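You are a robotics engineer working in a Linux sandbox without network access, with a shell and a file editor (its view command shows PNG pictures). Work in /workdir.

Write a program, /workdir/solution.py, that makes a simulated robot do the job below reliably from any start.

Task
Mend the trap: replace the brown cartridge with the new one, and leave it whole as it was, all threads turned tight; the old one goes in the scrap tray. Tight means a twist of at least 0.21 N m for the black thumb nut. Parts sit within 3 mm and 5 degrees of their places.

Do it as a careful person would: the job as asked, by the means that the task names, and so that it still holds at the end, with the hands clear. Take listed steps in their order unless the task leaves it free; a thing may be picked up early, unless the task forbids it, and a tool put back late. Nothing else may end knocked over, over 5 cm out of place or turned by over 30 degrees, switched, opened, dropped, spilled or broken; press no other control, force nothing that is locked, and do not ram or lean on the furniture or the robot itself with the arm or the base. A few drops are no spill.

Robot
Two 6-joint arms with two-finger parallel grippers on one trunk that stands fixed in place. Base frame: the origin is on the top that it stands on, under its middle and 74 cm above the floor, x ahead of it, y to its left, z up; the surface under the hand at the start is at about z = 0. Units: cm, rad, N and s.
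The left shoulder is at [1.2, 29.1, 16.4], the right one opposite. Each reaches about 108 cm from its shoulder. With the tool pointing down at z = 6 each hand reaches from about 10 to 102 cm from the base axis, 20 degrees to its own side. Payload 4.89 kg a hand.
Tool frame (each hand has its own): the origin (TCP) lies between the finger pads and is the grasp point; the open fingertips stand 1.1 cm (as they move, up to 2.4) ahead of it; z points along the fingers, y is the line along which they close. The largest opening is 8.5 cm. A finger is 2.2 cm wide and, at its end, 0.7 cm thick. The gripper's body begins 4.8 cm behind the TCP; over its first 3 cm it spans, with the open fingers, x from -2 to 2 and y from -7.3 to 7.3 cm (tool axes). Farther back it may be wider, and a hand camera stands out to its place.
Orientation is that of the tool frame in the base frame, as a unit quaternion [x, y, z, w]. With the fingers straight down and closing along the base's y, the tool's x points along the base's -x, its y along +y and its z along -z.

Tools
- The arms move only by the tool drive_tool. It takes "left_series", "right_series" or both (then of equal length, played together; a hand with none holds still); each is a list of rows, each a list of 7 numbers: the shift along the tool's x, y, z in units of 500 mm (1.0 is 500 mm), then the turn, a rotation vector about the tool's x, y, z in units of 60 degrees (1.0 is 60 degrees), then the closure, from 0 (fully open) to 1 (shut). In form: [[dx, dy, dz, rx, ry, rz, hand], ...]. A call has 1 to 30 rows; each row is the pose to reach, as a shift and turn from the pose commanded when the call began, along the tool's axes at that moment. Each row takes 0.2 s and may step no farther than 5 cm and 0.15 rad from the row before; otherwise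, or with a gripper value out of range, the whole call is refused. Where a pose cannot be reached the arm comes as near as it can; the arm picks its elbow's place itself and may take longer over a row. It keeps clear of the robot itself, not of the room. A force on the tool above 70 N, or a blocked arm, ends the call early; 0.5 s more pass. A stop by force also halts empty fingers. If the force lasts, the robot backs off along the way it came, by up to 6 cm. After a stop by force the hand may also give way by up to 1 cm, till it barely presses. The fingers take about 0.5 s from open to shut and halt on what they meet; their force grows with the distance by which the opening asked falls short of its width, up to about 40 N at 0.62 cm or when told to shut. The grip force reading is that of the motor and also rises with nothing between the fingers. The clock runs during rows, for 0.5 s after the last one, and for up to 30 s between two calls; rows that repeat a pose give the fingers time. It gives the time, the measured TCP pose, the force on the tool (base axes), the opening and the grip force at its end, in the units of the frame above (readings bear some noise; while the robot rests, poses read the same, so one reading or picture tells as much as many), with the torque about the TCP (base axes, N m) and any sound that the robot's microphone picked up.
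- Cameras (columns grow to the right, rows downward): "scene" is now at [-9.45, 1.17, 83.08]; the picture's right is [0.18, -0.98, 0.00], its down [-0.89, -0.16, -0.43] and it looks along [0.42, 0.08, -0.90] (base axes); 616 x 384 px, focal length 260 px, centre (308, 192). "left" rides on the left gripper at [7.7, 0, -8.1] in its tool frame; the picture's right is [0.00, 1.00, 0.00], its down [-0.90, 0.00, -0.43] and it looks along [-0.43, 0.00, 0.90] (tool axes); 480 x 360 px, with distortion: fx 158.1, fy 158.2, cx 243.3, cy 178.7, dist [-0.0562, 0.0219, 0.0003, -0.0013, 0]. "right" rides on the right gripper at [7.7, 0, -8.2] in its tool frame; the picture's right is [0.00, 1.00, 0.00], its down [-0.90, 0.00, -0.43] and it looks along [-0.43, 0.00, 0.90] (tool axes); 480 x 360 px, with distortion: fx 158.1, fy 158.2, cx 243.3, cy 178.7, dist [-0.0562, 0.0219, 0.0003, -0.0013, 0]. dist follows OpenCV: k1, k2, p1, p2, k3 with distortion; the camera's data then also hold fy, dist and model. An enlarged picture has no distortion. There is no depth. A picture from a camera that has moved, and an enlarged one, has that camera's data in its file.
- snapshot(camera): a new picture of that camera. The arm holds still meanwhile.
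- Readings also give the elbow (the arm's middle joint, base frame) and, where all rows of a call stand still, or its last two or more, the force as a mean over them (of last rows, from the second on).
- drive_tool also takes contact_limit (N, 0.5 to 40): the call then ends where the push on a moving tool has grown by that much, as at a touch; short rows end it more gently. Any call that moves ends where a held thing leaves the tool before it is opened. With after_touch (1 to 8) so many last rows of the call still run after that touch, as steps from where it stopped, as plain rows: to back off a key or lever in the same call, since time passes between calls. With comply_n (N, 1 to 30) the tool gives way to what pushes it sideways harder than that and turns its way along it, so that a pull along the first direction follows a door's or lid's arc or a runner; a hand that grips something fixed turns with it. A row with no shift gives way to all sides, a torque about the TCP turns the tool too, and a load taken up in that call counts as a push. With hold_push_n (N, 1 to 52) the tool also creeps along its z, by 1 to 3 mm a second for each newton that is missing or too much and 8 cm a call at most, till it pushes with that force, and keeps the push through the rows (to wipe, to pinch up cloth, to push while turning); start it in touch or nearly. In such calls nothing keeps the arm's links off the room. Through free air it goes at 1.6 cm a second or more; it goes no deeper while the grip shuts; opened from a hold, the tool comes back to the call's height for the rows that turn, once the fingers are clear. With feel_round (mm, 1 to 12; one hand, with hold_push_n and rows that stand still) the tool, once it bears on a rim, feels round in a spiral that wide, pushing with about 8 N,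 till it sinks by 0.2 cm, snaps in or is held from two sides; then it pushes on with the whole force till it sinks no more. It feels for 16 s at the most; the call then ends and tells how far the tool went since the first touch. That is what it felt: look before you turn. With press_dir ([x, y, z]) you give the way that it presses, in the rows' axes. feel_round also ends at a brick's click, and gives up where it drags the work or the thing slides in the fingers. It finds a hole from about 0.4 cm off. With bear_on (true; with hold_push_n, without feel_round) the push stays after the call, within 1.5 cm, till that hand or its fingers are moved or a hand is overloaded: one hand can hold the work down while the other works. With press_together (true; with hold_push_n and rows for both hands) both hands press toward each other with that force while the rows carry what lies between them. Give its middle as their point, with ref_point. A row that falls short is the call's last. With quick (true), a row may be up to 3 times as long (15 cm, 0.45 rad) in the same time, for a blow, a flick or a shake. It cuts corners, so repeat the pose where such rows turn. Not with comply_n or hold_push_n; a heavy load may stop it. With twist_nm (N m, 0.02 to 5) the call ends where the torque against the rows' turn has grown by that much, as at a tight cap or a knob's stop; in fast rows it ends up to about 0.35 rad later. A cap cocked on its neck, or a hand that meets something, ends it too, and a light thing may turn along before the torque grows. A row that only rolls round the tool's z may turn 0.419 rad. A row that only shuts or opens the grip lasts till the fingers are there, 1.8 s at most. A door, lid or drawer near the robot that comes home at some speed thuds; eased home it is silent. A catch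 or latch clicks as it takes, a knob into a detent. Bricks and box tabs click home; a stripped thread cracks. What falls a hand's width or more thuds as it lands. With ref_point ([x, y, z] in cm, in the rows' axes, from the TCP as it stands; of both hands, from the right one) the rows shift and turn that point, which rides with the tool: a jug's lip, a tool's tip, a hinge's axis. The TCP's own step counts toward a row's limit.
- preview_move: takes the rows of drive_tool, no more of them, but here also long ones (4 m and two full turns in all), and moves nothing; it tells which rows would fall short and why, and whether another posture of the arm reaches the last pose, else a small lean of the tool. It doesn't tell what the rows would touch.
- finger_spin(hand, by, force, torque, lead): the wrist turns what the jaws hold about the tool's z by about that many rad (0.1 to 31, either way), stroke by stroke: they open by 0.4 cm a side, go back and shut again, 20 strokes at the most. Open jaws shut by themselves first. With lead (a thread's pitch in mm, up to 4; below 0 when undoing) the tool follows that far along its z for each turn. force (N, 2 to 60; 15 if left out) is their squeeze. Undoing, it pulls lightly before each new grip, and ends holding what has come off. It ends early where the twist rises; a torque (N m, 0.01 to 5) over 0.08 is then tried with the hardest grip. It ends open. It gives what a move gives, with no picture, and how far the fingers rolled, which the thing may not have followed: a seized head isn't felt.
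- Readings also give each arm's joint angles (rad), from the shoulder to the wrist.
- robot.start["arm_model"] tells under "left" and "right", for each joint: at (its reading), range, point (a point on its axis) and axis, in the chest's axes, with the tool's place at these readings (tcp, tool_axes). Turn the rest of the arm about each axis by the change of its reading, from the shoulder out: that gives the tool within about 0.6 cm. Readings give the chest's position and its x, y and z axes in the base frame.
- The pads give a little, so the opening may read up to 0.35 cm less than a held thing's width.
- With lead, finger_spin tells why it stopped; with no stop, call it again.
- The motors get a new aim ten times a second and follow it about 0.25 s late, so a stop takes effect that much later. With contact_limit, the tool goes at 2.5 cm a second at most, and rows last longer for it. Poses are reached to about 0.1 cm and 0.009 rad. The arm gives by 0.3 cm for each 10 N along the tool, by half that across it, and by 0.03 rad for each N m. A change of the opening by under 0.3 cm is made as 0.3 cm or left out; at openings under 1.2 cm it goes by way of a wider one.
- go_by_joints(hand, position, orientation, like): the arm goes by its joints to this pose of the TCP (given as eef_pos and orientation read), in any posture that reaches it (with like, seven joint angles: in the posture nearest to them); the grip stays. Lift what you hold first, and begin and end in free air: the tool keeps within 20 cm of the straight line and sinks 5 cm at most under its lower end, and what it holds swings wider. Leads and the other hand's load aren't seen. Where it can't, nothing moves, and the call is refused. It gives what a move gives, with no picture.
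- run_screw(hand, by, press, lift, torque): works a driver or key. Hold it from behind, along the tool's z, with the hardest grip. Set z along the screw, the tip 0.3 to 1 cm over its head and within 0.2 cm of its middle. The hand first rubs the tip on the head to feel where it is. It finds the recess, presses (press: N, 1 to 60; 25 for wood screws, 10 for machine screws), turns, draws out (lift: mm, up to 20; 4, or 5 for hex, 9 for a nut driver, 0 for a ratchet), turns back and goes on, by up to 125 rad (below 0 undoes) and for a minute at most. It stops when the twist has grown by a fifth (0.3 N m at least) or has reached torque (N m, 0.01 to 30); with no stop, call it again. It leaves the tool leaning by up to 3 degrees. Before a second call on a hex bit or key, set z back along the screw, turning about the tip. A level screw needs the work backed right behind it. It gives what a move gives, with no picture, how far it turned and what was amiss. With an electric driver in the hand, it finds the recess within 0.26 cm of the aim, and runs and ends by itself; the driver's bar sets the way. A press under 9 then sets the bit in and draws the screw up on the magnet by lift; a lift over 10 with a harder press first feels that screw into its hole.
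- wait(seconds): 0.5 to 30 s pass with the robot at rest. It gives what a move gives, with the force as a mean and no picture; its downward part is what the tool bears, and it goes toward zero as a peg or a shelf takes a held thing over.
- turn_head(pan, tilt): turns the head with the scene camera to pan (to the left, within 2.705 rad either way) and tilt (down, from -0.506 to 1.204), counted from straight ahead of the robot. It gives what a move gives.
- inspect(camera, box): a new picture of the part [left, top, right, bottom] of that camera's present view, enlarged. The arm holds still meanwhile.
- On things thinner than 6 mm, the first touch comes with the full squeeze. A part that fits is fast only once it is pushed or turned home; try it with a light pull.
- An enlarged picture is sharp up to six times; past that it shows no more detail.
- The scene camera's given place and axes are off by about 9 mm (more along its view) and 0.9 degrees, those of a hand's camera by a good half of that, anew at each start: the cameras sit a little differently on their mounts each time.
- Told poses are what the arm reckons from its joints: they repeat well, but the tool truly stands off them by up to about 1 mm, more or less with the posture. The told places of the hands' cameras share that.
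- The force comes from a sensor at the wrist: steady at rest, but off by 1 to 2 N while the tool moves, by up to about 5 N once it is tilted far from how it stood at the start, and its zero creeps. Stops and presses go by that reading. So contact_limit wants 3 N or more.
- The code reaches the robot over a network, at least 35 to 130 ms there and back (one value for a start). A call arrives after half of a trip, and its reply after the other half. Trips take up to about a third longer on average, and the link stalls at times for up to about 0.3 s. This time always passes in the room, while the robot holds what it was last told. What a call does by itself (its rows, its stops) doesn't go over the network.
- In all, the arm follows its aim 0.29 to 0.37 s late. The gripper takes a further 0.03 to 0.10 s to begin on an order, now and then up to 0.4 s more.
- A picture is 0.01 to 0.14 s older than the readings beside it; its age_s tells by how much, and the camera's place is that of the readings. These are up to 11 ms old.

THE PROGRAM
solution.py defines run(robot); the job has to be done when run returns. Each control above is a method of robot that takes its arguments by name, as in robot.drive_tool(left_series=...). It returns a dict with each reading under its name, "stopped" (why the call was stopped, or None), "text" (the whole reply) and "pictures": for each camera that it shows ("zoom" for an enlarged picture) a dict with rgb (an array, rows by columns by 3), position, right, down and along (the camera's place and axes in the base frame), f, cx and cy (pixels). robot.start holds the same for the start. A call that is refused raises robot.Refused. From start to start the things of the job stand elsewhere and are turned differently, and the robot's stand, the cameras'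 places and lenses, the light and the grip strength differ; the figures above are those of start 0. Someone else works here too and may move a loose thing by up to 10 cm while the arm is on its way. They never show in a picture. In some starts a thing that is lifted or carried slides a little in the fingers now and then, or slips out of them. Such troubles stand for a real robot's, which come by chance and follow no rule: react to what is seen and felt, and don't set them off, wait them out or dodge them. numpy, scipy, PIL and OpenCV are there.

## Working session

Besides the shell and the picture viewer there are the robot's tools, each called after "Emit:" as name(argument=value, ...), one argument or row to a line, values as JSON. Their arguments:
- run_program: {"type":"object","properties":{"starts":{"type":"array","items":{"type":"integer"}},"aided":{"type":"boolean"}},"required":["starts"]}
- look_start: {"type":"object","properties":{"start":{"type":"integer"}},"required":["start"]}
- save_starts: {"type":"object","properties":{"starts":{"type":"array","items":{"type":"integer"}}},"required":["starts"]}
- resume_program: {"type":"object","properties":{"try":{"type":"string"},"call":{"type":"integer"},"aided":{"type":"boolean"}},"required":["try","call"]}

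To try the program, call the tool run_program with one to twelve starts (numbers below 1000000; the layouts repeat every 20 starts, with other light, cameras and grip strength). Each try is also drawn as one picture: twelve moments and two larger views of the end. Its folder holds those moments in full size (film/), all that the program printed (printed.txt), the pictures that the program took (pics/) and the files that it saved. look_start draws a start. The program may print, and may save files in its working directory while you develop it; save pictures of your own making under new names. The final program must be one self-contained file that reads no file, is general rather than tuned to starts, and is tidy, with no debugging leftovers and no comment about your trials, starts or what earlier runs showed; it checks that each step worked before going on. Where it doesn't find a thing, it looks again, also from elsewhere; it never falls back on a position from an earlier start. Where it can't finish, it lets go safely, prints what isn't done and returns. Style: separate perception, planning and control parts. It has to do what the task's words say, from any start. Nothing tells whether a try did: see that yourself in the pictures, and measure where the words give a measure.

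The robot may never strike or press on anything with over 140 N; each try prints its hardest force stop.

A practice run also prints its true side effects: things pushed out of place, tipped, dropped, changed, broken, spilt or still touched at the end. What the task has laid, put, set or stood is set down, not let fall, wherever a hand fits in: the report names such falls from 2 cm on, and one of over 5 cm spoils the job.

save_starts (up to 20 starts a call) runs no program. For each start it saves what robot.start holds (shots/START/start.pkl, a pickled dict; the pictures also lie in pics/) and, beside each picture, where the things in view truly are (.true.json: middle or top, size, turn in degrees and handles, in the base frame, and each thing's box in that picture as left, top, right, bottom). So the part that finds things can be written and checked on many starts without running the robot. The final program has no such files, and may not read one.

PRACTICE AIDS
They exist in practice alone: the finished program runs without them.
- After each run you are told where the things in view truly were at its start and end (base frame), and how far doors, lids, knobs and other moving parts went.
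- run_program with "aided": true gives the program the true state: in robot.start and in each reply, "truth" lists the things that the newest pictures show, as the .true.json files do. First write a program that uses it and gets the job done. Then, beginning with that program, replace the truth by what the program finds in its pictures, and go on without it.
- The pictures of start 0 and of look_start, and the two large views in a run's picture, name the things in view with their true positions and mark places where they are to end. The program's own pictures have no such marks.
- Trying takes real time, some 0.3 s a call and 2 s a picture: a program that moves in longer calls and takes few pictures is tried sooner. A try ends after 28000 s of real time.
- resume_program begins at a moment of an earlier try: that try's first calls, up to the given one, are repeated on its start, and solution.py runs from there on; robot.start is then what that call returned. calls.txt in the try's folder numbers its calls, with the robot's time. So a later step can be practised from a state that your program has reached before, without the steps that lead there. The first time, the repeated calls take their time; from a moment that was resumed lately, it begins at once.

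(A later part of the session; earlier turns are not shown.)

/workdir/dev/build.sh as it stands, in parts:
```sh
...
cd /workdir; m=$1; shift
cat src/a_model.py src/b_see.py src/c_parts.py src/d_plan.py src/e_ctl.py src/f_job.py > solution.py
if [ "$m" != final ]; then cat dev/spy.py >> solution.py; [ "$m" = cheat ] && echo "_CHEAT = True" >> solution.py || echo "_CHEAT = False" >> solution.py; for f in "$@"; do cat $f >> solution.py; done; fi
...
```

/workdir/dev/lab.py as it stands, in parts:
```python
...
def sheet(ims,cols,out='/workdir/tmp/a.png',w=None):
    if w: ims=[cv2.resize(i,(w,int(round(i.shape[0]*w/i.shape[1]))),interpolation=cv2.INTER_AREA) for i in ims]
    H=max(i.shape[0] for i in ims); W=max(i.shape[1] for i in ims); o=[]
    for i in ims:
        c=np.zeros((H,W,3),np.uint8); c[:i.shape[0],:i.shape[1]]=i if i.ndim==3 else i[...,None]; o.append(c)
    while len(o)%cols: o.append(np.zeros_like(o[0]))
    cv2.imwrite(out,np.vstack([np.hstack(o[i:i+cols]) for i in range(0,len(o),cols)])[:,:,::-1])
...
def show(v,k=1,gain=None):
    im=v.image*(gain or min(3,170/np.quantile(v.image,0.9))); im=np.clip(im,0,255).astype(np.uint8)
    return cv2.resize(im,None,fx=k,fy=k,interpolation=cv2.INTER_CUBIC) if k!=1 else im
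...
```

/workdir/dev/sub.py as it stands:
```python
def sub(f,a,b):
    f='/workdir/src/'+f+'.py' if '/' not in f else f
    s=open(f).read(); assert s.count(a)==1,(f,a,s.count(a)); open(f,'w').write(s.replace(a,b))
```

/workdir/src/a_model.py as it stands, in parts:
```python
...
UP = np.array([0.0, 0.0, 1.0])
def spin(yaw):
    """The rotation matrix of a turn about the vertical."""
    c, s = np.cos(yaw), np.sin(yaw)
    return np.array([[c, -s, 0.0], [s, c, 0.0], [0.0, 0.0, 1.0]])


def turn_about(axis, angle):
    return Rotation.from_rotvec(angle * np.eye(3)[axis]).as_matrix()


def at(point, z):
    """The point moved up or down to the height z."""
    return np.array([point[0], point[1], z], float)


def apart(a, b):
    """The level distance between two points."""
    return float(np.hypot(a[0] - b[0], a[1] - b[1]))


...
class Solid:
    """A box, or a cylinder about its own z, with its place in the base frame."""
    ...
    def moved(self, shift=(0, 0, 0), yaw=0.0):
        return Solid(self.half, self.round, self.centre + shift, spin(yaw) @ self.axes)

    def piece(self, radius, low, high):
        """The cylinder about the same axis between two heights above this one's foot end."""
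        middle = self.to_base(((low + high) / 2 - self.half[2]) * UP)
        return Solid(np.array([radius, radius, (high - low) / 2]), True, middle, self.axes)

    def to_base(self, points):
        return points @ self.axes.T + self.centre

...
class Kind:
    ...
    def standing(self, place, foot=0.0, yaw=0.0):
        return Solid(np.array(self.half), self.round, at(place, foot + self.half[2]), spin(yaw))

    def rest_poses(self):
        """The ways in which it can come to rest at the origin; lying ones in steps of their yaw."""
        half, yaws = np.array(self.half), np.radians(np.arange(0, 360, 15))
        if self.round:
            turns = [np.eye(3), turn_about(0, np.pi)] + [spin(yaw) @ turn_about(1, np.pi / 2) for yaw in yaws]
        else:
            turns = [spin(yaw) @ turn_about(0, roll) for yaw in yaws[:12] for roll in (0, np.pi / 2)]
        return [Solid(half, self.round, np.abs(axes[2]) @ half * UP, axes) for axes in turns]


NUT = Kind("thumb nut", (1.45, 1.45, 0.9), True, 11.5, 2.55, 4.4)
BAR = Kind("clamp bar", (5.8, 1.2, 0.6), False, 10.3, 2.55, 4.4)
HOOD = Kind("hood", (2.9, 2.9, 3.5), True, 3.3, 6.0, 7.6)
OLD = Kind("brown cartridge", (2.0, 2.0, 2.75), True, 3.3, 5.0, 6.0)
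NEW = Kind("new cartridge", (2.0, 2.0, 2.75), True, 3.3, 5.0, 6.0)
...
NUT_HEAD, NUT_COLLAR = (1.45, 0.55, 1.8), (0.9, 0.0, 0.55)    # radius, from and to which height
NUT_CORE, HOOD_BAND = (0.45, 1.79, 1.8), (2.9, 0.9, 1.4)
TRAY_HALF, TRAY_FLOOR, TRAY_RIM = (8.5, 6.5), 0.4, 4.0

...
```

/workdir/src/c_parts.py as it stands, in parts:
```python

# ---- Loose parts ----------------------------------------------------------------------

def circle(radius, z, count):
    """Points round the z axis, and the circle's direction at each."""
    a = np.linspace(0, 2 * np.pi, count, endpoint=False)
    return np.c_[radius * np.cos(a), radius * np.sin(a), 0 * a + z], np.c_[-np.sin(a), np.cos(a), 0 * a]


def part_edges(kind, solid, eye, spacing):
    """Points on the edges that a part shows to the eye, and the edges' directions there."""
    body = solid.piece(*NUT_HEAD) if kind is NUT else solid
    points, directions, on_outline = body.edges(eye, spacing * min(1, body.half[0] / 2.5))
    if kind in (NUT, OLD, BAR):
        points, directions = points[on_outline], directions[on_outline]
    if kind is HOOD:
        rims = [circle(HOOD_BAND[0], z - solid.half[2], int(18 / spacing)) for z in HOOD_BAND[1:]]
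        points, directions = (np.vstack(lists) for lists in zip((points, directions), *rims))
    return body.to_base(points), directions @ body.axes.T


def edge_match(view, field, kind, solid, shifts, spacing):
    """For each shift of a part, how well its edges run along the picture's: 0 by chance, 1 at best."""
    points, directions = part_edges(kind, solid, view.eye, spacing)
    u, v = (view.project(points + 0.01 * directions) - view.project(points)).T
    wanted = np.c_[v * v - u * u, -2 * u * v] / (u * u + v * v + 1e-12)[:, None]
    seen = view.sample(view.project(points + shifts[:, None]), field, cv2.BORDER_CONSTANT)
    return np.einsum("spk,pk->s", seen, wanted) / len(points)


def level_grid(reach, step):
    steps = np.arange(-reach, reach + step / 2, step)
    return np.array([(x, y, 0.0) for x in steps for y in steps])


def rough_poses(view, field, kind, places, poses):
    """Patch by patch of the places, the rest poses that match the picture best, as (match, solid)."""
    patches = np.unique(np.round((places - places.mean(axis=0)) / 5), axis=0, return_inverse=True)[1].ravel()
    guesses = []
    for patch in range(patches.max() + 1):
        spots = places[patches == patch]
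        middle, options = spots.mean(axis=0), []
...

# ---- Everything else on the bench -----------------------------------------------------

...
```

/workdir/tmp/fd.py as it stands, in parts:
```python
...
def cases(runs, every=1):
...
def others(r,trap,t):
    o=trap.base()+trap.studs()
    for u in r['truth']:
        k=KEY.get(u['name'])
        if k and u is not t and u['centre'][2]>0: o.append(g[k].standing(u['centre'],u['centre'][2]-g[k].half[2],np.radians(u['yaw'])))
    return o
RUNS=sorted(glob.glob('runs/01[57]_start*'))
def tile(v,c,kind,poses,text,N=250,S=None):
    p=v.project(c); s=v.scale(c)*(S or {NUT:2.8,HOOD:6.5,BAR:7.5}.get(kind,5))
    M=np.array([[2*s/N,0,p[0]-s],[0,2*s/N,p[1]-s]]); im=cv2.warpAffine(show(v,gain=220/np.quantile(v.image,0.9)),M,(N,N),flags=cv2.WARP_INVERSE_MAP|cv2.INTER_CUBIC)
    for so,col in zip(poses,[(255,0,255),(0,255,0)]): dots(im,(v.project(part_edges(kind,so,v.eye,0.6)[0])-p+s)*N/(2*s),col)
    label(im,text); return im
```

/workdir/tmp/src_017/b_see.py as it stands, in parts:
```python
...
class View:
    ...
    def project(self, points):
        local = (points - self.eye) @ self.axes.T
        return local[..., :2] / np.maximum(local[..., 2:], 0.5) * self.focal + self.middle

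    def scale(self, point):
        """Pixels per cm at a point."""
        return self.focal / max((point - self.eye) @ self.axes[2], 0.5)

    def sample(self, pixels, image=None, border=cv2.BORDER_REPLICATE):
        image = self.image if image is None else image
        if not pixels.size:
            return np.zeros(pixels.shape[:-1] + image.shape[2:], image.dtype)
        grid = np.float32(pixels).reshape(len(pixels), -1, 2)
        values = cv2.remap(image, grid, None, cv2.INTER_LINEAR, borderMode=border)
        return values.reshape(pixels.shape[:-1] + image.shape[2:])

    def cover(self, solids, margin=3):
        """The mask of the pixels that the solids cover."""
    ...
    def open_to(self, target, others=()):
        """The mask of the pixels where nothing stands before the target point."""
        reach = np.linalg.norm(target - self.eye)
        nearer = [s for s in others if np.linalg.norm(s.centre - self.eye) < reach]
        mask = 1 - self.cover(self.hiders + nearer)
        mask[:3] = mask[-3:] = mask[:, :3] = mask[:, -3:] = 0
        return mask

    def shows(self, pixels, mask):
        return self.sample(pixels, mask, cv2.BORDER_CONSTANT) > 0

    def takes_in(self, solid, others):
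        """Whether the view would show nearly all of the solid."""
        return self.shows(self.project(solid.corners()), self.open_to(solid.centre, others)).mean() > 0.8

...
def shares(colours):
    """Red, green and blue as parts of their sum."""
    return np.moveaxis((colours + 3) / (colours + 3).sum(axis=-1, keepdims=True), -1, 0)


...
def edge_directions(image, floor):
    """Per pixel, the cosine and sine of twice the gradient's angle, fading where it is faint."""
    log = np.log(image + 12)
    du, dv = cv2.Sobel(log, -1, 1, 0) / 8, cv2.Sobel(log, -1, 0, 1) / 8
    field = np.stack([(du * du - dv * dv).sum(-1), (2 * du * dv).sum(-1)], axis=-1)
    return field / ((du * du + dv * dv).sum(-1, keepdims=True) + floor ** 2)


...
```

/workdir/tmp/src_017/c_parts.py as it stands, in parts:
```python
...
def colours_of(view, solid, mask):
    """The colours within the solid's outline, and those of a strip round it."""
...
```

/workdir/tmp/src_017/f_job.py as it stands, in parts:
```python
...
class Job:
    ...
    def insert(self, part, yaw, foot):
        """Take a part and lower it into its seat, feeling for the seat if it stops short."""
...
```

View /workdir/tmp/a.png

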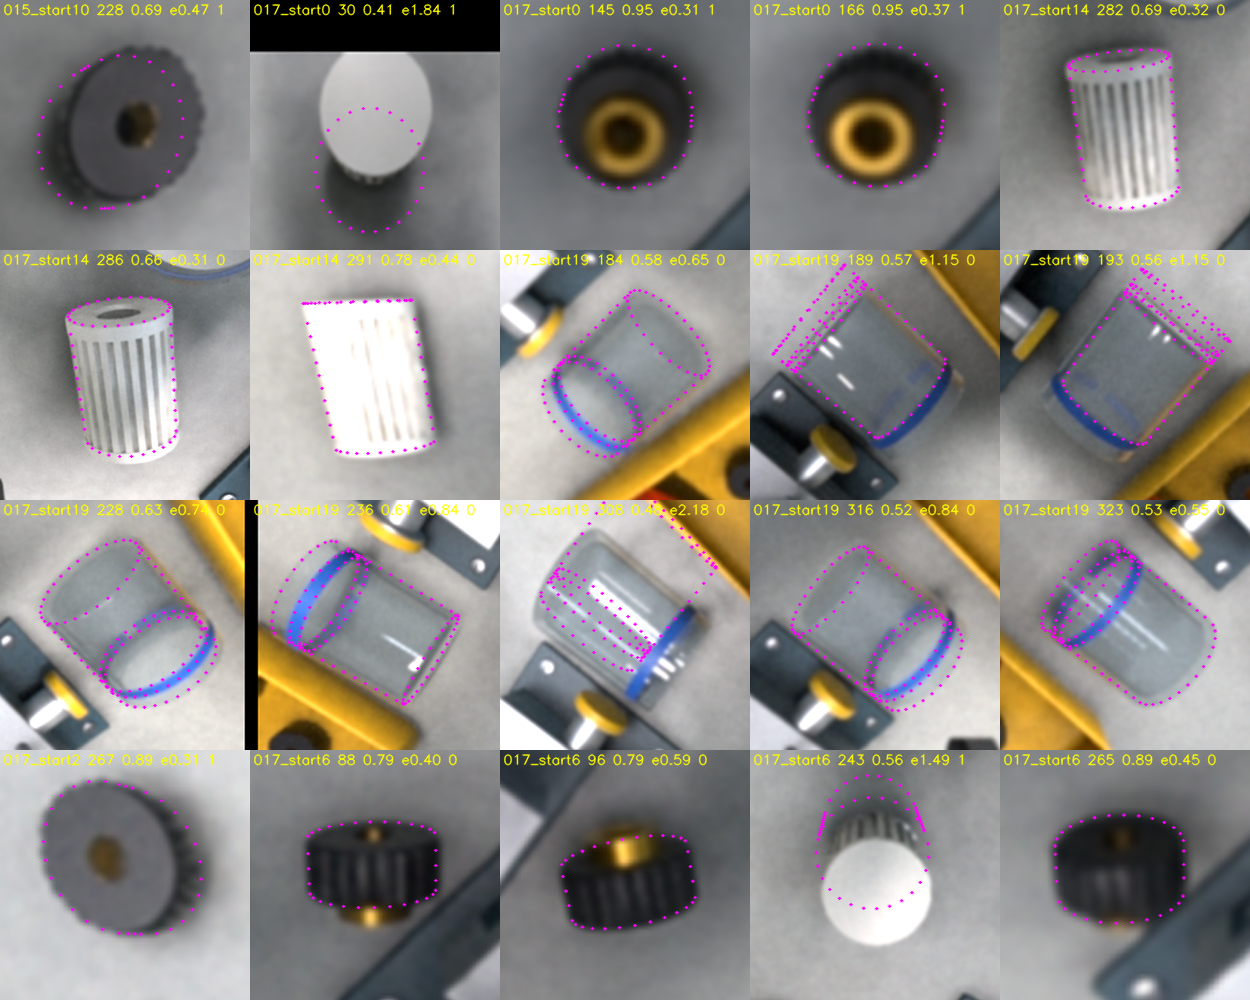

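```bash
cd /workdir && python3 - <<'E'
import sys; sys.path.insert(0,'dev')
from sub import sub
sub('a_model','''        """The ways in which it can come to rest at the origin; lying ones in steps of their yaw."""
        half, yaws = np.array(self.half), np.radians(np.arange(0, 360, 15))
        if self.round:
            turns = [np.eye(3), turn_about(0, np.pi)] + [spin(yaw) @ turn_about(1, np.pi / 2) for yaw in yaws]
        else:
            turns = [spin(yaw) @ turn_about(0, roll) for yaw in yaws[:12] for roll in (0, np.pi / 2)]
        return [Solid(half, self.round, np.abs(axes[2]) @ half * UP, axes) for axes in turns]
''','''        """The ways in which it can come to rest at the origin, upright first."""
        half, quarter = np.array(self.half), np.pi / 2
        turns = ([(0, 0.0), (0, np.pi), (1, quarter), (1, -quarter)] if self.round else [(0, 0.0), (0, quarter)])
        return [Solid(half, self.round, np.abs(axes[2]) @ half * UP, axes)
                for axes in (turn_about(*turn) for turn in turns)]
''')
s=open('src/c_parts.py').read()
tail=s[s.index('# ---- Everything else on the bench'):]
open('src/c_parts.py','w').write('''

# ---- Loose parts ----------------------------------------------------------------------

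def ramp(value, low, high):
    return np.clip((value - low) / (high - low), 0, 1)


def circle(solid, radius, height, count):
    """Points round a cylinder's axis, at a height above its foot end."""
    a = np.linspace(0, 2 * np.pi, count, endpoint=False)
    return solid.to_base(np.c_[radius * np.cos(a), radius * np.sin(a), 0 * a + height - solid.half[2]])


def level_grid(reach, step):
    steps = np.arange(-reach, reach + step / 2, step)
    return np.array([(x, y, 0.0) for x in steps for y in steps])


def clue_maps(view, scale):
    """Maps of the edges' directions and of narrow blue lines, from blurred to sharp."""
    image = cv2.GaussianBlur(view.image, (0, 0), max(scale / 30, 0.3))
    edges = edge_directions(image, 0.012 * min(1.0, np.sqrt(20 / scale)))
    blue = np.maximum(np.log((image[..., 2] + 12) / (image[..., 0] + 12)), -0.05)
    width = 2 * round(0.5 * scale) + 1
    lines = cv2.morphologyEx(blue, cv2.MORPH_TOPHAT, cv2.getStructuringElement(cv2.MORPH_ELLIPSE, (width, width)))
    clues = np.float32(np.dstack([edges, ramp(lines, 0.03, 0.12)]) * view.open_to(view.eye)[..., None])
    return [cv2.GaussianBlur(clues, (0, 0), max(0.7, blur * scale)) for blur in (0.18, 0.09, 0.04)]


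def expected_clues(view, kind, solid, spacing):
    """The points at which a part gives clues, and the weights of the maps' values there."""
    body = solid.piece(*NUT_HEAD) if kind is NUT else solid
    points, directions, on_outline = body.edges(view.eye, spacing * min(1, body.half[0] / 2.5))
    keep = on_outline | (kind in (NEW, HOOD))
    points, directions = body.to_base(points[keep]), directions[keep] @ body.axes.T
    u, v = (view.project(points + 0.01 * directions) - view.project(points)).T
    length = np.hypot(u, v) + 1e-9
    weights = np.c_[v * v - u * u, -2 * u * v, 0 * u] / length[:, None] / length.sum()
    if kind is not HOOD:
        return points, weights
    band = circle(solid, *HOOD_BAND, int(18 / spacing))
    return np.vstack([points, band]), np.vstack([0.7 * weights, np.tile([0, 0, 0.6 / len(band)], (len(band), 1))])


def best_shift(view, clues, kind, solid, shifts, spacing):
    """The part shifted to where it fits the clues best, as (fit, solid); by chance the fit is 0."""
    points, weights = expected_clues(view, kind, solid, spacing)
    values = view.sample(view.project(points + shifts[:, None]), clues, cv2.BORDER_CONSTANT)
    fits = np.einsum("spk,pk->s", values, weights)
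    return fits.max(), solid.moved(shifts[fits.argmax()])


def fittest(options):
    return max(options, key=lambda option: option[0])


def rough_poses(view, clues, kind, places, poses):
    """For each patch of the places and each rest pose, the best fitting place and yaw, best first."""
    patches = np.unique(np.round((places - places.mean(axis=0)) / 5), axis=0, return_inverse=True)[1].ravel()
    guesses = []
    for spots in (places[patches == patch] for patch in range(patches.max() + 1)):
        middle = spots.mean(axis=0)
        for pose in poses:
            yaws = [0.0] if pose.length_axis is None else np.radians(np.arange(0, 180, 15))
            guesses.append(fittest(best_shift(view, clues, kind, pose.moved(middle, yaw), spots - middle, 0.5)
                                   for yaw in yaws))
    return [solid for _, solid in sorted(guesses, key=lambda guess: -guess[0])]


def refined(view, maps, kind, solid):
    """The pose shifted and turned to fit ever sharper maps, as (fit, solid)."""
    for clues, step in zip(maps, (0.15, 0.07, 0.025)):
        yaws = [0.0] if solid.length_axis is None else 0.4 * step * np.arange(-2, 3)
        fit, solid = fittest(best_shift(view, clues, kind, solid.moved(yaw=yaw), level_grid(3 * step, step), 0.25)
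                             for yaw in yaws)
    return fit, solid


'''+tail)
sub('a_model',"NUT_CORE, HOOD_BAND = (0.45, 1.79, 1.8), (2.9, 0.9, 1.4)\n","NUT_CORE = (0.45, 1.79, 1.8)\nHOOD_BAND = (2.9, 1.15)                     # radius and height of the blue band\n")
E
sed -i 's/part_edges(kind,so,v.eye,0.6)\[0\]/expected_clues(v,kind,so,0.6)[0]/' tmp/fd.py
cat > tmp/f1.py <<'E'
exec(open('tmp/fd.py').read())
import collections
S=collections.defaultdict(list); t0=time.time(); ims=[]
for d,r,trap,kind,t,c in cases(RUNS,2):
    if kind in (OLD,BAR,NUT): continue
    v=r['view'](); so=kind.standing(c,c[2]-kind.half[2],np.radians(t['yaw']))
    if not v.takes_in(so,others(r,trap,t)): continue
    floor=t['foot_top_z'][0]; maps=clue_maps(v,v.scale(c))
    G=rough_poses(v,maps[0],kind,at(c,floor)+level_grid(1.8,0.3)+0.1*np.array([1,1,0]),kind.rest_poses())
    Q=sorted([refined(v,maps,kind,s) for s in G[:4]],key=lambda e:-e[0])
    m,s=Q[0]; ok=(t['tilt']==90)==s.lying and (kind is not HOOD or s.upright==(t['tilt']==0)); e=apart(s.centre,c)
    S[(kind.name,t['tilt'],'near' if r['pos'][2]<15 else 'far')].append((m,e,ok,Q[1][0]))
    if e>0.5 or m<0.5 or not ok: ims.append(tile(v,c,kind,[s],f"{d[5:]} {r['n']} {m:.2f} e{e:.2f} {s.axes[2,2]:.0f}"))
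print(time.time()-t0,len(ims)); sheet(ims[:20],5)
for k in sorted(S):
    a=np.array(S[k],float); print(k,len(a),'match',np.round(np.quantile(a[:,0],[0,.1,.5]),2),'2nd',np.round(np.quantile(a[:,3],[.5,1]),2),'err',np.round(np.quantile(a[:,1],[.5,.9,1]),2),'pose ok',int(a[:,2].sum()))
E
python3 tmp/f1.py
```

```text
9.917110443115234 13
('hood', 0, 'far') 11 match [0.48 0.48 0.58] 2nd [0.5 0.6] err [0.12 0.2  0.21] pose ok 9
('hood', 0, 'near') 7 match [0.72 0.73 0.76] 2nd [0.54 0.57] err [0.07 0.09 0.1 ] pose ok 7
('hood', 90, 'far') 30 match [0.68 0.81 0.91] 2nd [0.61 0.88] err [0.31 0.57 0.86] pose ok 30
('hood', 90, 'near') 4 match [0.89 0.9  0.92] 2nd [0.52 0.65] err [0.36 0.63 0.65] pose ok 4
('hood', 180, 'far') 11 match [0.84 0.91 1.  ] 2nd [0.57 0.7 ] err [0.06 0.09 0.09] pose ok 11
('hood', 180, 'near') 1 match [1.07 1.07 1.07] 2nd [0.53 0.53] err [0.03 0.03 0.03] pose ok 1
('new cartridge', 0, 'far') 21 match [0.5  0.74 0.84] 2nd [0.84 0.88] err [0.13 0.21 2.32] pose ok 21
('new cartridge', 0, 'near') 10 match [0.57 0.72 0.81] 2nd [0.81 0.85] err [0.06 0.08 0.11] pose ok 10
('new cartridge', 90, 'far') 39 match [0.65 0.72 0.78] 2nd [0.77 0.91] err [0.25 0.41 0.63] pose ok 39
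('new cartridge', 90, 'near') 5 match [0.61 0.63 0.67] 2nd [0.66 0.73] err [0.25 0.29 0.31] pose ok 5
```

View /workdir/tmp/a.png

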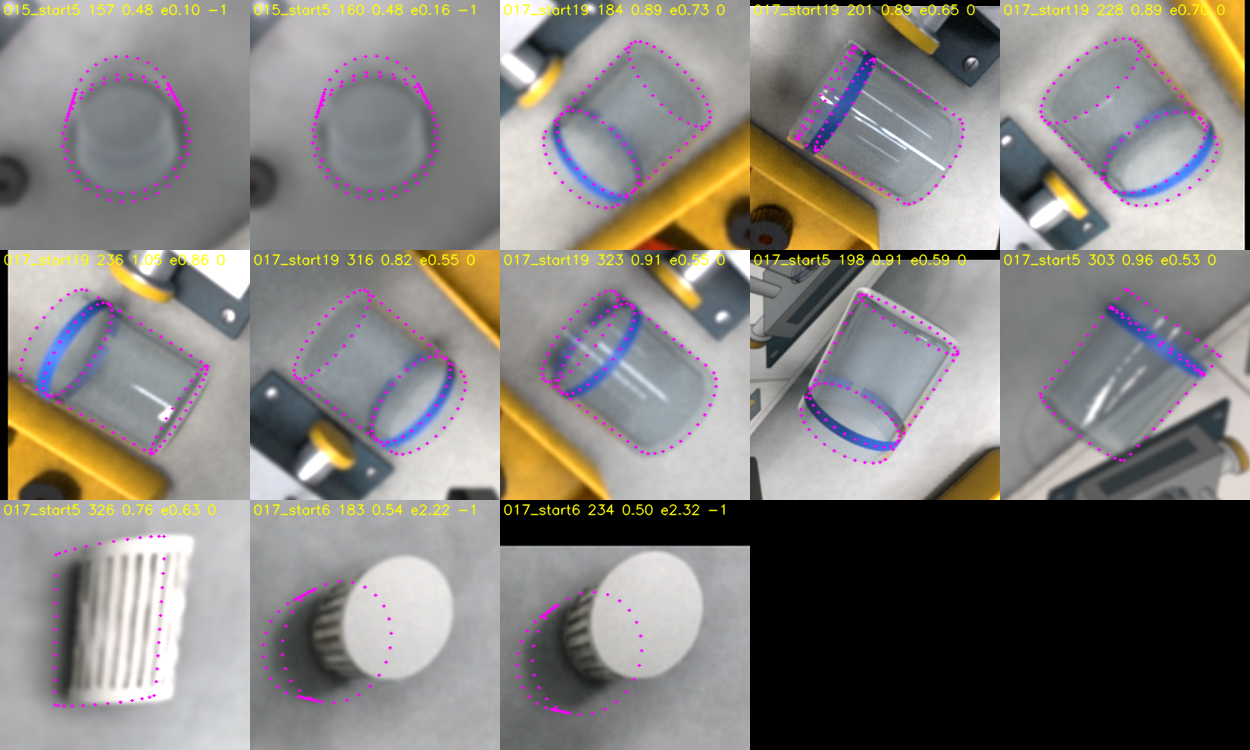

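```bash
cd /workdir && python3 - <<'E'
import sys; sys.path.insert(0,'dev')
from sub import sub
s=open('src/c_parts.py').read()
a=s.index('def clue_maps'); b=s.index('def expected_clues')
s=s[:a]+'''def clue_maps(view, scale):
    """Maps of the thinned edges' directions and of narrow blue lines, from blurred to sharp."""
    image = cv2.GaussianBlur(view.image, (0, 0), max(scale / 30, 0.3))
    steepness = edge_directions(image, 1.0) @ np.array([1, 1j])
    gradient = 2e4 * np.sqrt(steepness)
    crests = cv2.Canny(np.int16(gradient.real), np.int16(gradient.imag), 1, 1, L2gradient=True) > 0
    edges = edge_directions(image, 0.02 * min(1.0, np.sqrt(15 / scale))) * crests[..., None]
    blue = np.maximum(np.log((image[..., 2] + 12) / (image[..., 0] + 12)), -0.05)
    disc = cv2.getStructuringElement(cv2.MORPH_ELLIPSE, (2 * round(0.5 * scale) + 1,) * 2)
    lines = ramp(cv2.morphologyEx(blue, cv2.MORPH_TOPHAT, disc), 0.03, 0.12)
    seen, maps = view.open_to(view.eye)[..., None], []
    for blur in np.maximum(np.array([0.18, 0.1, 0.06]) * scale, 1.0):
        clues = cv2.GaussianBlur(np.float32(np.dstack([2.5 * blur * edges, lines]) * seen), (0, 0), blur)
        clues[..., :2] /= np.maximum(np.linalg.norm(clues[..., :2], axis=-1, keepdims=True), 1)
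        maps.append(clues)
    return maps


'''+s[b:]
open('src/c_parts.py','w').write(s)
E
sed -i 's/    if kind in (OLD,BAR,NUT): continue//' tmp/f1.py; sed -i 's/if e>0.5 or m<0.5 or not ok/if e>0.9 or m<0.42 or (not ok and kind is not NUT)/' tmp/f1.py; python3 tmp/f1.py
```

```text
35.17593026161194 3
('brown cartridge', 90, 'far') 54 match [0.45 0.61 0.69] 2nd [0.69 0.86] err [0.09 0.21 0.28] pose ok 54
('brown cartridge', 90, 'near') 6 match [0.77 0.78 0.8 ] 2nd [0.79 0.83] err [0.05 0.12 0.18] pose ok 6
('clamp bar', 0, 'far') 18 match [0.66 0.79 0.84] 2nd [0.45 0.83] err [0.09 0.19 0.23] pose ok 18
('clamp bar', 0, 'near') 6 match [0.79 0.8  0.81] 2nd [0.32 0.36] err [0.11 0.24 0.26] pose ok 6
('hood', 0, 'far') 11 match [0.43 0.45 0.52] 2nd [0.45 0.57] err [0.09 0.16 0.16] pose ok 9
('hood', 0, 'near') 7 match [0.73 0.75 0.77] 2nd [0.58 0.6 ] err [0.06 0.09 0.1 ] pose ok 7
('hood', 90, 'far') 30 match [0.63 0.77 0.87] 2nd [0.47 0.82] err [0.32 0.63 0.82] pose ok 30
('hood', 90, 'near') 4 match [0.78 0.81 0.92] 2nd [0.49 0.54] err [0.24 0.41 0.45] pose ok 4
('hood', 180, 'far') 11 match [0.73 0.77 0.89] 2nd [0.49 0.6 ] err [0.06 0.1  0.11] pose ok 11
('hood', 180, 'near') 1 match [1.1 1.1 1.1] 2nd [0.58 0.58] err [0.03 0.03 0.03] pose ok 1
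('new cartridge', 0, 'far') 21 match [0.66 0.71 0.75] 2nd [0.75 0.81] err [0.06 0.19 0.25] pose ok 21
('new cartridge', 0, 'near') 10 match [0.66 0.73 0.82] 2nd [0.82 0.9 ] err [0.05 0.08 0.11] pose ok 10
('new cartridge', 90, 'far') 39 match [0.49 0.59 0.66] 2nd [0.66 0.79] err [0.22 0.36 0.41] pose ok 39
('new cartridge', 90, 'near') 5 match [0.61 0.62 0.64] 2nd [0.63 0.65] err [0.23 0.32 0.33] pose ok 5
('thumb nut', 0, 'far') 102 match [0.56 0.71 0.85] 2nd [0.82 0.91] err [0.21 0.38 0.61] pose ok 102
('thumb nut', 0, 'near') 17 match [0.76 0.78 0.81] 2nd [0.6  0.72] err [0.07 0.11 0.16] pose ok 17
('thumb nut', 90, 'far') 12 match [0.38 0.48 0.68] 2nd [0.67 0.82] err [0.35 0.48 0.59] pose ok 11
('thumb nut', 90, 'near') 1 match [0.7 0.7 0.7] 2nd [0.7 0.7] err [0.25 0.25 0.25] pose ok 1
('thumb nut', 180, 'far') 4 match [0.86 0.86 0.87] 2nd [0.83 0.88] err [0.07 0.09 0.09] pose ok 4
```

View /workdir/tmp/a.png

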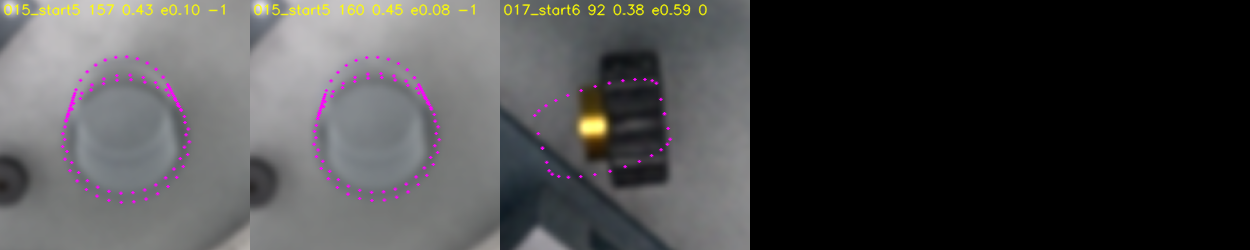

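```bash
cd /workdir && cat > tmp/f3.py <<'E'
exec(open('tmp/fd.py').read())
for d,r,trap,kind,t,c in cases(['runs/017_start6'],1):
    if kind is NUT and r['n']==92 and t['tilt']:
        v=r['view'](); maps=clue_maps(v,v.scale(c)); print(v.scale(c),v.eye,c)
        p=kind.rest_poses()[2]
        print([round(float(best_shift(v,maps[0],kind,p.moved(at(c,0),y),level_grid(1.5,0.3),0.5)[0]),2) for y in np.radians(np.arange(0,180,15))])
        x,y=np.int32(v.project(c)); m=np.linalg.norm(maps[0][...,:2],axis=-1)[y-50:y+50,x-50:x+50]; m2=np.linalg.norm(maps[2][...,:2],axis=-1)[y-50:y+50,x-50:x+50]
        sheet([cv2.resize(i,None,fx=3,fy=3) for i in (show(v)[y-50:y+50,x-50:x+50],np.uint8(m*255),np.uint8(m2*255),255*v.open_to(v.eye)[y-50:y+50,x-50:x+50])],4)
E
python3 tmp/f3.py
```

```text
11.944388387060618 [ 16.35332815 -15.70699531  30.20232464] [ 21.6 -10.2   1.5]
[0.34, 0.35, 0.35, 0.36, 0.4, 0.39, 0.36, 0.32, 0.31, 0.4, 0.3, 0.25]
```

View /workdir/tmp/a.png

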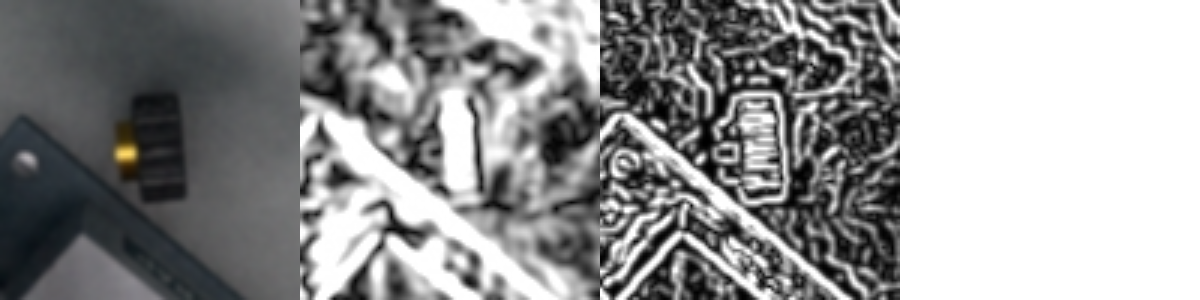

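```bash
cd /workdir && python3 - <<'E'
import sys; sys.path.insert(0,'dev')
from sub import sub
sub('c_parts','def clue_maps(view, scale):','def clue_maps(view, kind, scale):')
sub('c_parts','''    edges = edge_directions(image, 0.02 * min(1.0, np.sqrt(15 / scale))) * crests[..., None]
''','''    faintest = (0.025 if kind in (HOOD, NEW) else 0.1) * min(1.0, np.sqrt(12 / scale))
    edges = edge_directions(image, faintest) * crests[..., None]
''')
sub('c_parts','''# ---- Everything else on the bench''','''def colours_of(view, solid, mask):
    """The colours within the solid's outline, and those of a strip round it."""
    pad = max(2, round(0.2 * view.scale(solid.centre)))
    inner = cv2.erode(view.cover([solid], 0), np.ones((pad + 1, pad + 1))) & mask
    strip = (view.cover([solid], 3 * pad) - view.cover([solid], pad)) & mask
    return view.image[inner > 0], view.image[strip > 0]


def ribbing(view, solid):
    """How strongly lengthwise stripes show on a cylinder's side, as a share of its brightness."""
    eye = (view.eye - solid.centre) @ solid.axes
    seen = np.arccos(min(solid.half[0] / np.hypot(eye[0], eye[1]), 0.999))
    a, z = np.meshgrid(np.arctan2(eye[1], eye[0]) + np.linspace(-0.7, 0.7, 60) * seen, np.linspace(-0.7, 0.7, 12))
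    pixels = view.project(solid.to_base(np.stack([np.cos(a), np.sin(a), z], axis=-1) * solid.half))
    log = np.log(view.sample(pixels).mean(axis=-1) + 12)
    stripes = log - ndimage.gaussian_filter1d(log, 4, axis=1)
    return float(np.sqrt(max(np.mean(stripes[:6].mean(axis=0) * stripes[6:].mean(axis=0)), 0)))


def bore_depth(view, solid):
    """How much darker the middle of a cartridge's visible end is than its rim; None if neither shows."""
    eye = (view.eye - solid.centre) @ solid.axes
    if abs(eye[2]) - solid.half[2] < 0.12 * np.linalg.norm(eye):
        return None
    height = solid.half[2] * (1 + np.sign(eye[2]))
    middle, rim = (view.sample(view.project(circle(solid, radius, height, 24))).mean(axis=-1) for radius in (0.55, 1.45))
    return 1 - np.quantile(middle, 0.3) / np.median(rim)


def brass_fit(view, solid, mask):
    """How well the brass in the picture lies where a nut in this pose would show it."""
    head, collar = solid.piece(*NUT_HEAD), solid.piece(*NUT_COLLAR)
    expected = view.cover([collar], 0)
    if (view.eye - solid.centre) @ solid.axes[:, 2] > 0:
        expected = expected & (1 - view.cover([head], 0)) | view.cover([solid.piece(*NUT_CORE)], 0)
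    region = (view.cover([head.piece(NUT_HEAD[0], -0.5, 1.8)], 0) & mask) > 0
    red, _, blue = shares(view.image[region])
    brass, expected = ramp(red - blue, 0.06, 0.16), expected[region]
    return (brass * expected).sum() / max(np.maximum(brass, expected).sum(), 1)


# ---- Everything else on the bench''')
E
cat > tmp/f1.py <<'E'
exec(open('tmp/fd.py').read())
import collections
S=collections.defaultdict(list); t0=time.time(); ims=[]
for d,r,trap,kind,t,c in cases(RUNS,2):
    v=r['view'](); so=kind.standing(c,c[2]-kind.half[2],np.radians(t['yaw']))
    if not v.takes_in(so,others(r,trap,t)): continue
    floor=t['foot_top_z'][0]; maps=clue_maps(v,kind,v.scale(c)); mask=v.open_to(c,others(r,trap,t))
    G=rough_poses(v,maps[0],kind,at(c,floor)+level_grid(1.8,0.3)+0.1*np.array([1,1,0]),kind.rest_poses())
    Q=sorted([refined(v,maps,kind,s) for s in G[:4]],key=lambda e:-e[0])
    ex=[0,0]
    if kind is NUT: 
        Q=sorted([(m*(0.3+brass_fit(v,s,mask)),s,m) for m,s in Q],key=lambda e:-e[0]); ex=[brass_fit(v,Q[0][1],mask),brass_fit(v,Q[1][1],mask)]; Q=[(q[2],q[1]) for q in Q]
    m,s=Q[0]; ok=(t['tilt']==90)==s.lying and (kind not in(HOOD,NUT) or s.upright==(t['tilt']==0)); e=apart(s.centre,c)
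    if kind in (NEW,OLD): b=bore_depth(v,s); ex=[ribbing(v,s),-1 if b is None else b]
    ins,ar=colours_of(v,s.piece(*NUT_HEAD) if kind is NUT else s,mask); rr,_,bb=np.median(shares(ins),axis=1); dark=np.median(ins.mean(1))/np.median(ar.mean(1))
    S[(kind.name[-6:],t['tilt'],'near' if r['pos'][2]<15 else 'far')].append((m,e,ok,rr-bb,dark,*ex,np.median(np.ptp(shares(ins),axis=0))))
    if e>0.9 or m<0.42 or not ok: ims.append(tile(v,c,kind,[s],f"{d[5:]} {r['n']} {m:.2f} e{e:.2f} {s.axes[2,2]:.0f}"))
print(time.time()-t0,len(ims)); sheet(ims[:20],5); q=lambda x,p=[0,.5,1]:np.round(np.quantile(x,p),2)
for k in sorted(S):
    a=np.array(S[k],float); print(*k,f'{int(a[:,2].sum())}/{len(a)}','m',q(a[:,0],[0,.1,.5]),'e',q(a[:,1],[.5,.9,1]),'r-b',q(a[:,3],[0,1]),'dark',q(a[:,4]),'ex',q(a[:,5],[0,.1,.5]),q(a[:,6]),'sat',q(a[:,7],1))
print(np.round(np.sort(np.array(S[('tridge',90,'far')]+S[('tridge',90,'near')])[:,6]),2))
E
sed -i "s/kind.name\[-6:\]/kind.name[:3]/; s/'tridge'/'new'/g" tmp/f1.py; python3 tmp/f1.py
```

```text
34.75282287597656 12
bro 90 far 54/54 m [0.4  0.55 0.62] e [0.09 0.21 0.3 ] r-b [0.25 0.28] dark [0.36 0.46 0.52] ex [0.03 0.04 0.06] [-1.   -0.01  0.81] sat 0.29
bro 90 near 6/6 m [0.67 0.69 0.72] e [0.04 0.12 0.18] r-b [0.26 0.3 ] dark [0.38 0.42 0.48] ex [0.1  0.1  0.11] [-1.    0.31  0.72] sat 0.3
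cla 0 far 18/18 m [0.6  0.72 0.78] e [0.09 0.18 0.23] r-b [0.41 0.55] dark [0.44 0.83 1.08] ex [0. 0. 0.] [0. 0. 0.] sat 0.55
cla 0 near 6/6 m [0.74 0.74 0.76] e [0.11 0.24 0.26] r-b [0.55 0.6 ] dark [0.49 0.55 0.62] ex [0. 0. 0.] [0. 0. 0.] sat 0.6
hoo 0 far 9/11 m [0.41 0.44 0.52] e [0.1  0.16 0.16] r-b [-0.03 -0.02] dark [0.79 0.94 1.01] ex [0. 0. 0.] [0. 0. 0.] sat 0.03
hoo 0 near 7/7 m [0.73 0.74 0.76] e [0.06 0.09 0.1 ] r-b [-0.03 -0.02] dark [0.87 1.09 1.29] ex [0. 0. 0.] [0. 0. 0.] sat 0.03
hoo 90 far 30/30 m [0.63 0.76 0.86] e [0.32 0.63 0.82] r-b [-0.04 -0.02] dark [0.75 0.88 1.11] ex [0. 0. 0.] [0. 0. 0.] sat 0.04
hoo 90 near 4/4 m [0.78 0.81 0.92] e [0.24 0.41 0.45] r-b [-0.04 -0.03] dark [0.91 0.97 1.03] ex [0. 0. 0.] [0. 0. 0.] sat 0.04
hoo 180 far 11/11 m [0.72 0.76 0.88] e [0.06 0.1  0.11] r-b [-0.02 -0.01] dark [0.81 0.91 0.99] ex [0. 0. 0.] [0. 0. 0.] sat 0.02
hoo 180 near 1/1 m [1.09 1.09 1.09] e [0.03 0.03 0.03] r-b [-0.01 -0.01] dark [1.1 1.1 1.1] ex [0. 0. 0.] [0. 0. 0.] sat 0.01
new 0 far 21/21 m [0.66 0.7  0.75] e [0.06 0.19 0.25] r-b [-0.01  0.02] dark [0.87 1.57 2.24] ex [0.02 0.02 0.06] [-0.01  0.01  0.07] sat 0.02
new 0 near 10/10 m [0.65 0.73 0.81] e [0.05 0.08 0.11] r-b [-0.    0.01] dark [0.92 1.33 1.84] ex [0.1  0.11 0.11] [-0.02  0.05  0.2 ] sat 0.01
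new 90 far 39/39 m [0.49 0.58 0.66] e [0.22 0.36 0.41] r-b [-0.01  0.02] dark [1.17 1.39 1.65] ex [0.03 0.04 0.06] [-1.    0.02  0.67] sat 0.02
new 90 near 5/5 m [0.6  0.61 0.63] e [0.23 0.33 0.34] r-b [0.   0.01] dark [1.18 1.4  1.56] ex [0.09 0.09 0.1 ] [0.03 0.21 0.44] sat 0.01
thu 0 far 95/102 m [0.55 0.67 0.79] e [0.13 0.22 0.43] r-b [-0.03  0.05] dark [0.28 0.43 0.69] ex [0.   0.07 0.39] [0.   0.11 0.19] sat 0.05
thu 0 near 17/17 m [0.7  0.72 0.76] e [0.06 0.1  0.17] r-b [-0.04  0.  ] dark [0.15 0.32 0.46] ex [0.72 0.74 0.8 ] [0.18 0.21 0.22] sat 0.04
thu 90 far 10/12 m [0.28 0.39 0.66] e [0.28 0.44 0.46] r-b [-0.03 -0.  ] dark [0.26 0.33 0.51] ex [0.11 0.12 0.39] [0.   0.05 0.16] sat 0.04
thu 90 near 1/1 m [0.67 0.67 0.67] e [0.25 0.25 0.25] r-b [-0.02 -0.02] dark [0.35 0.35 0.35] ex [0.87 0.87 0.87] [0.11 0.11 0.11] sat 0.04
thu 180 far 4/4 m [0.79 0.81 0.84] e [0.06 0.06 0.06] r-b [0.12 0.19] dark [0.39 0.47 0.56] ex [0.76 0.77 0.84] [0.16 0.2  0.25] sat 0.19
[-1.   -1.   -1.   -1.   -1.   -1.   -1.   -1.   -1.   -1.   -1.   -1.
 -1.   -1.   -1.   -1.   -1.   -1.    0.01  0.02  0.03  0.03  0.03  0.03
  0.04  0.04  0.04  0.05  0.05  0.07  0.09  0.12  0.12  0.16  0.19  0.21
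  0.21  0.24  0.26  0.31  0.42  0.44  0.55  0.67]
```

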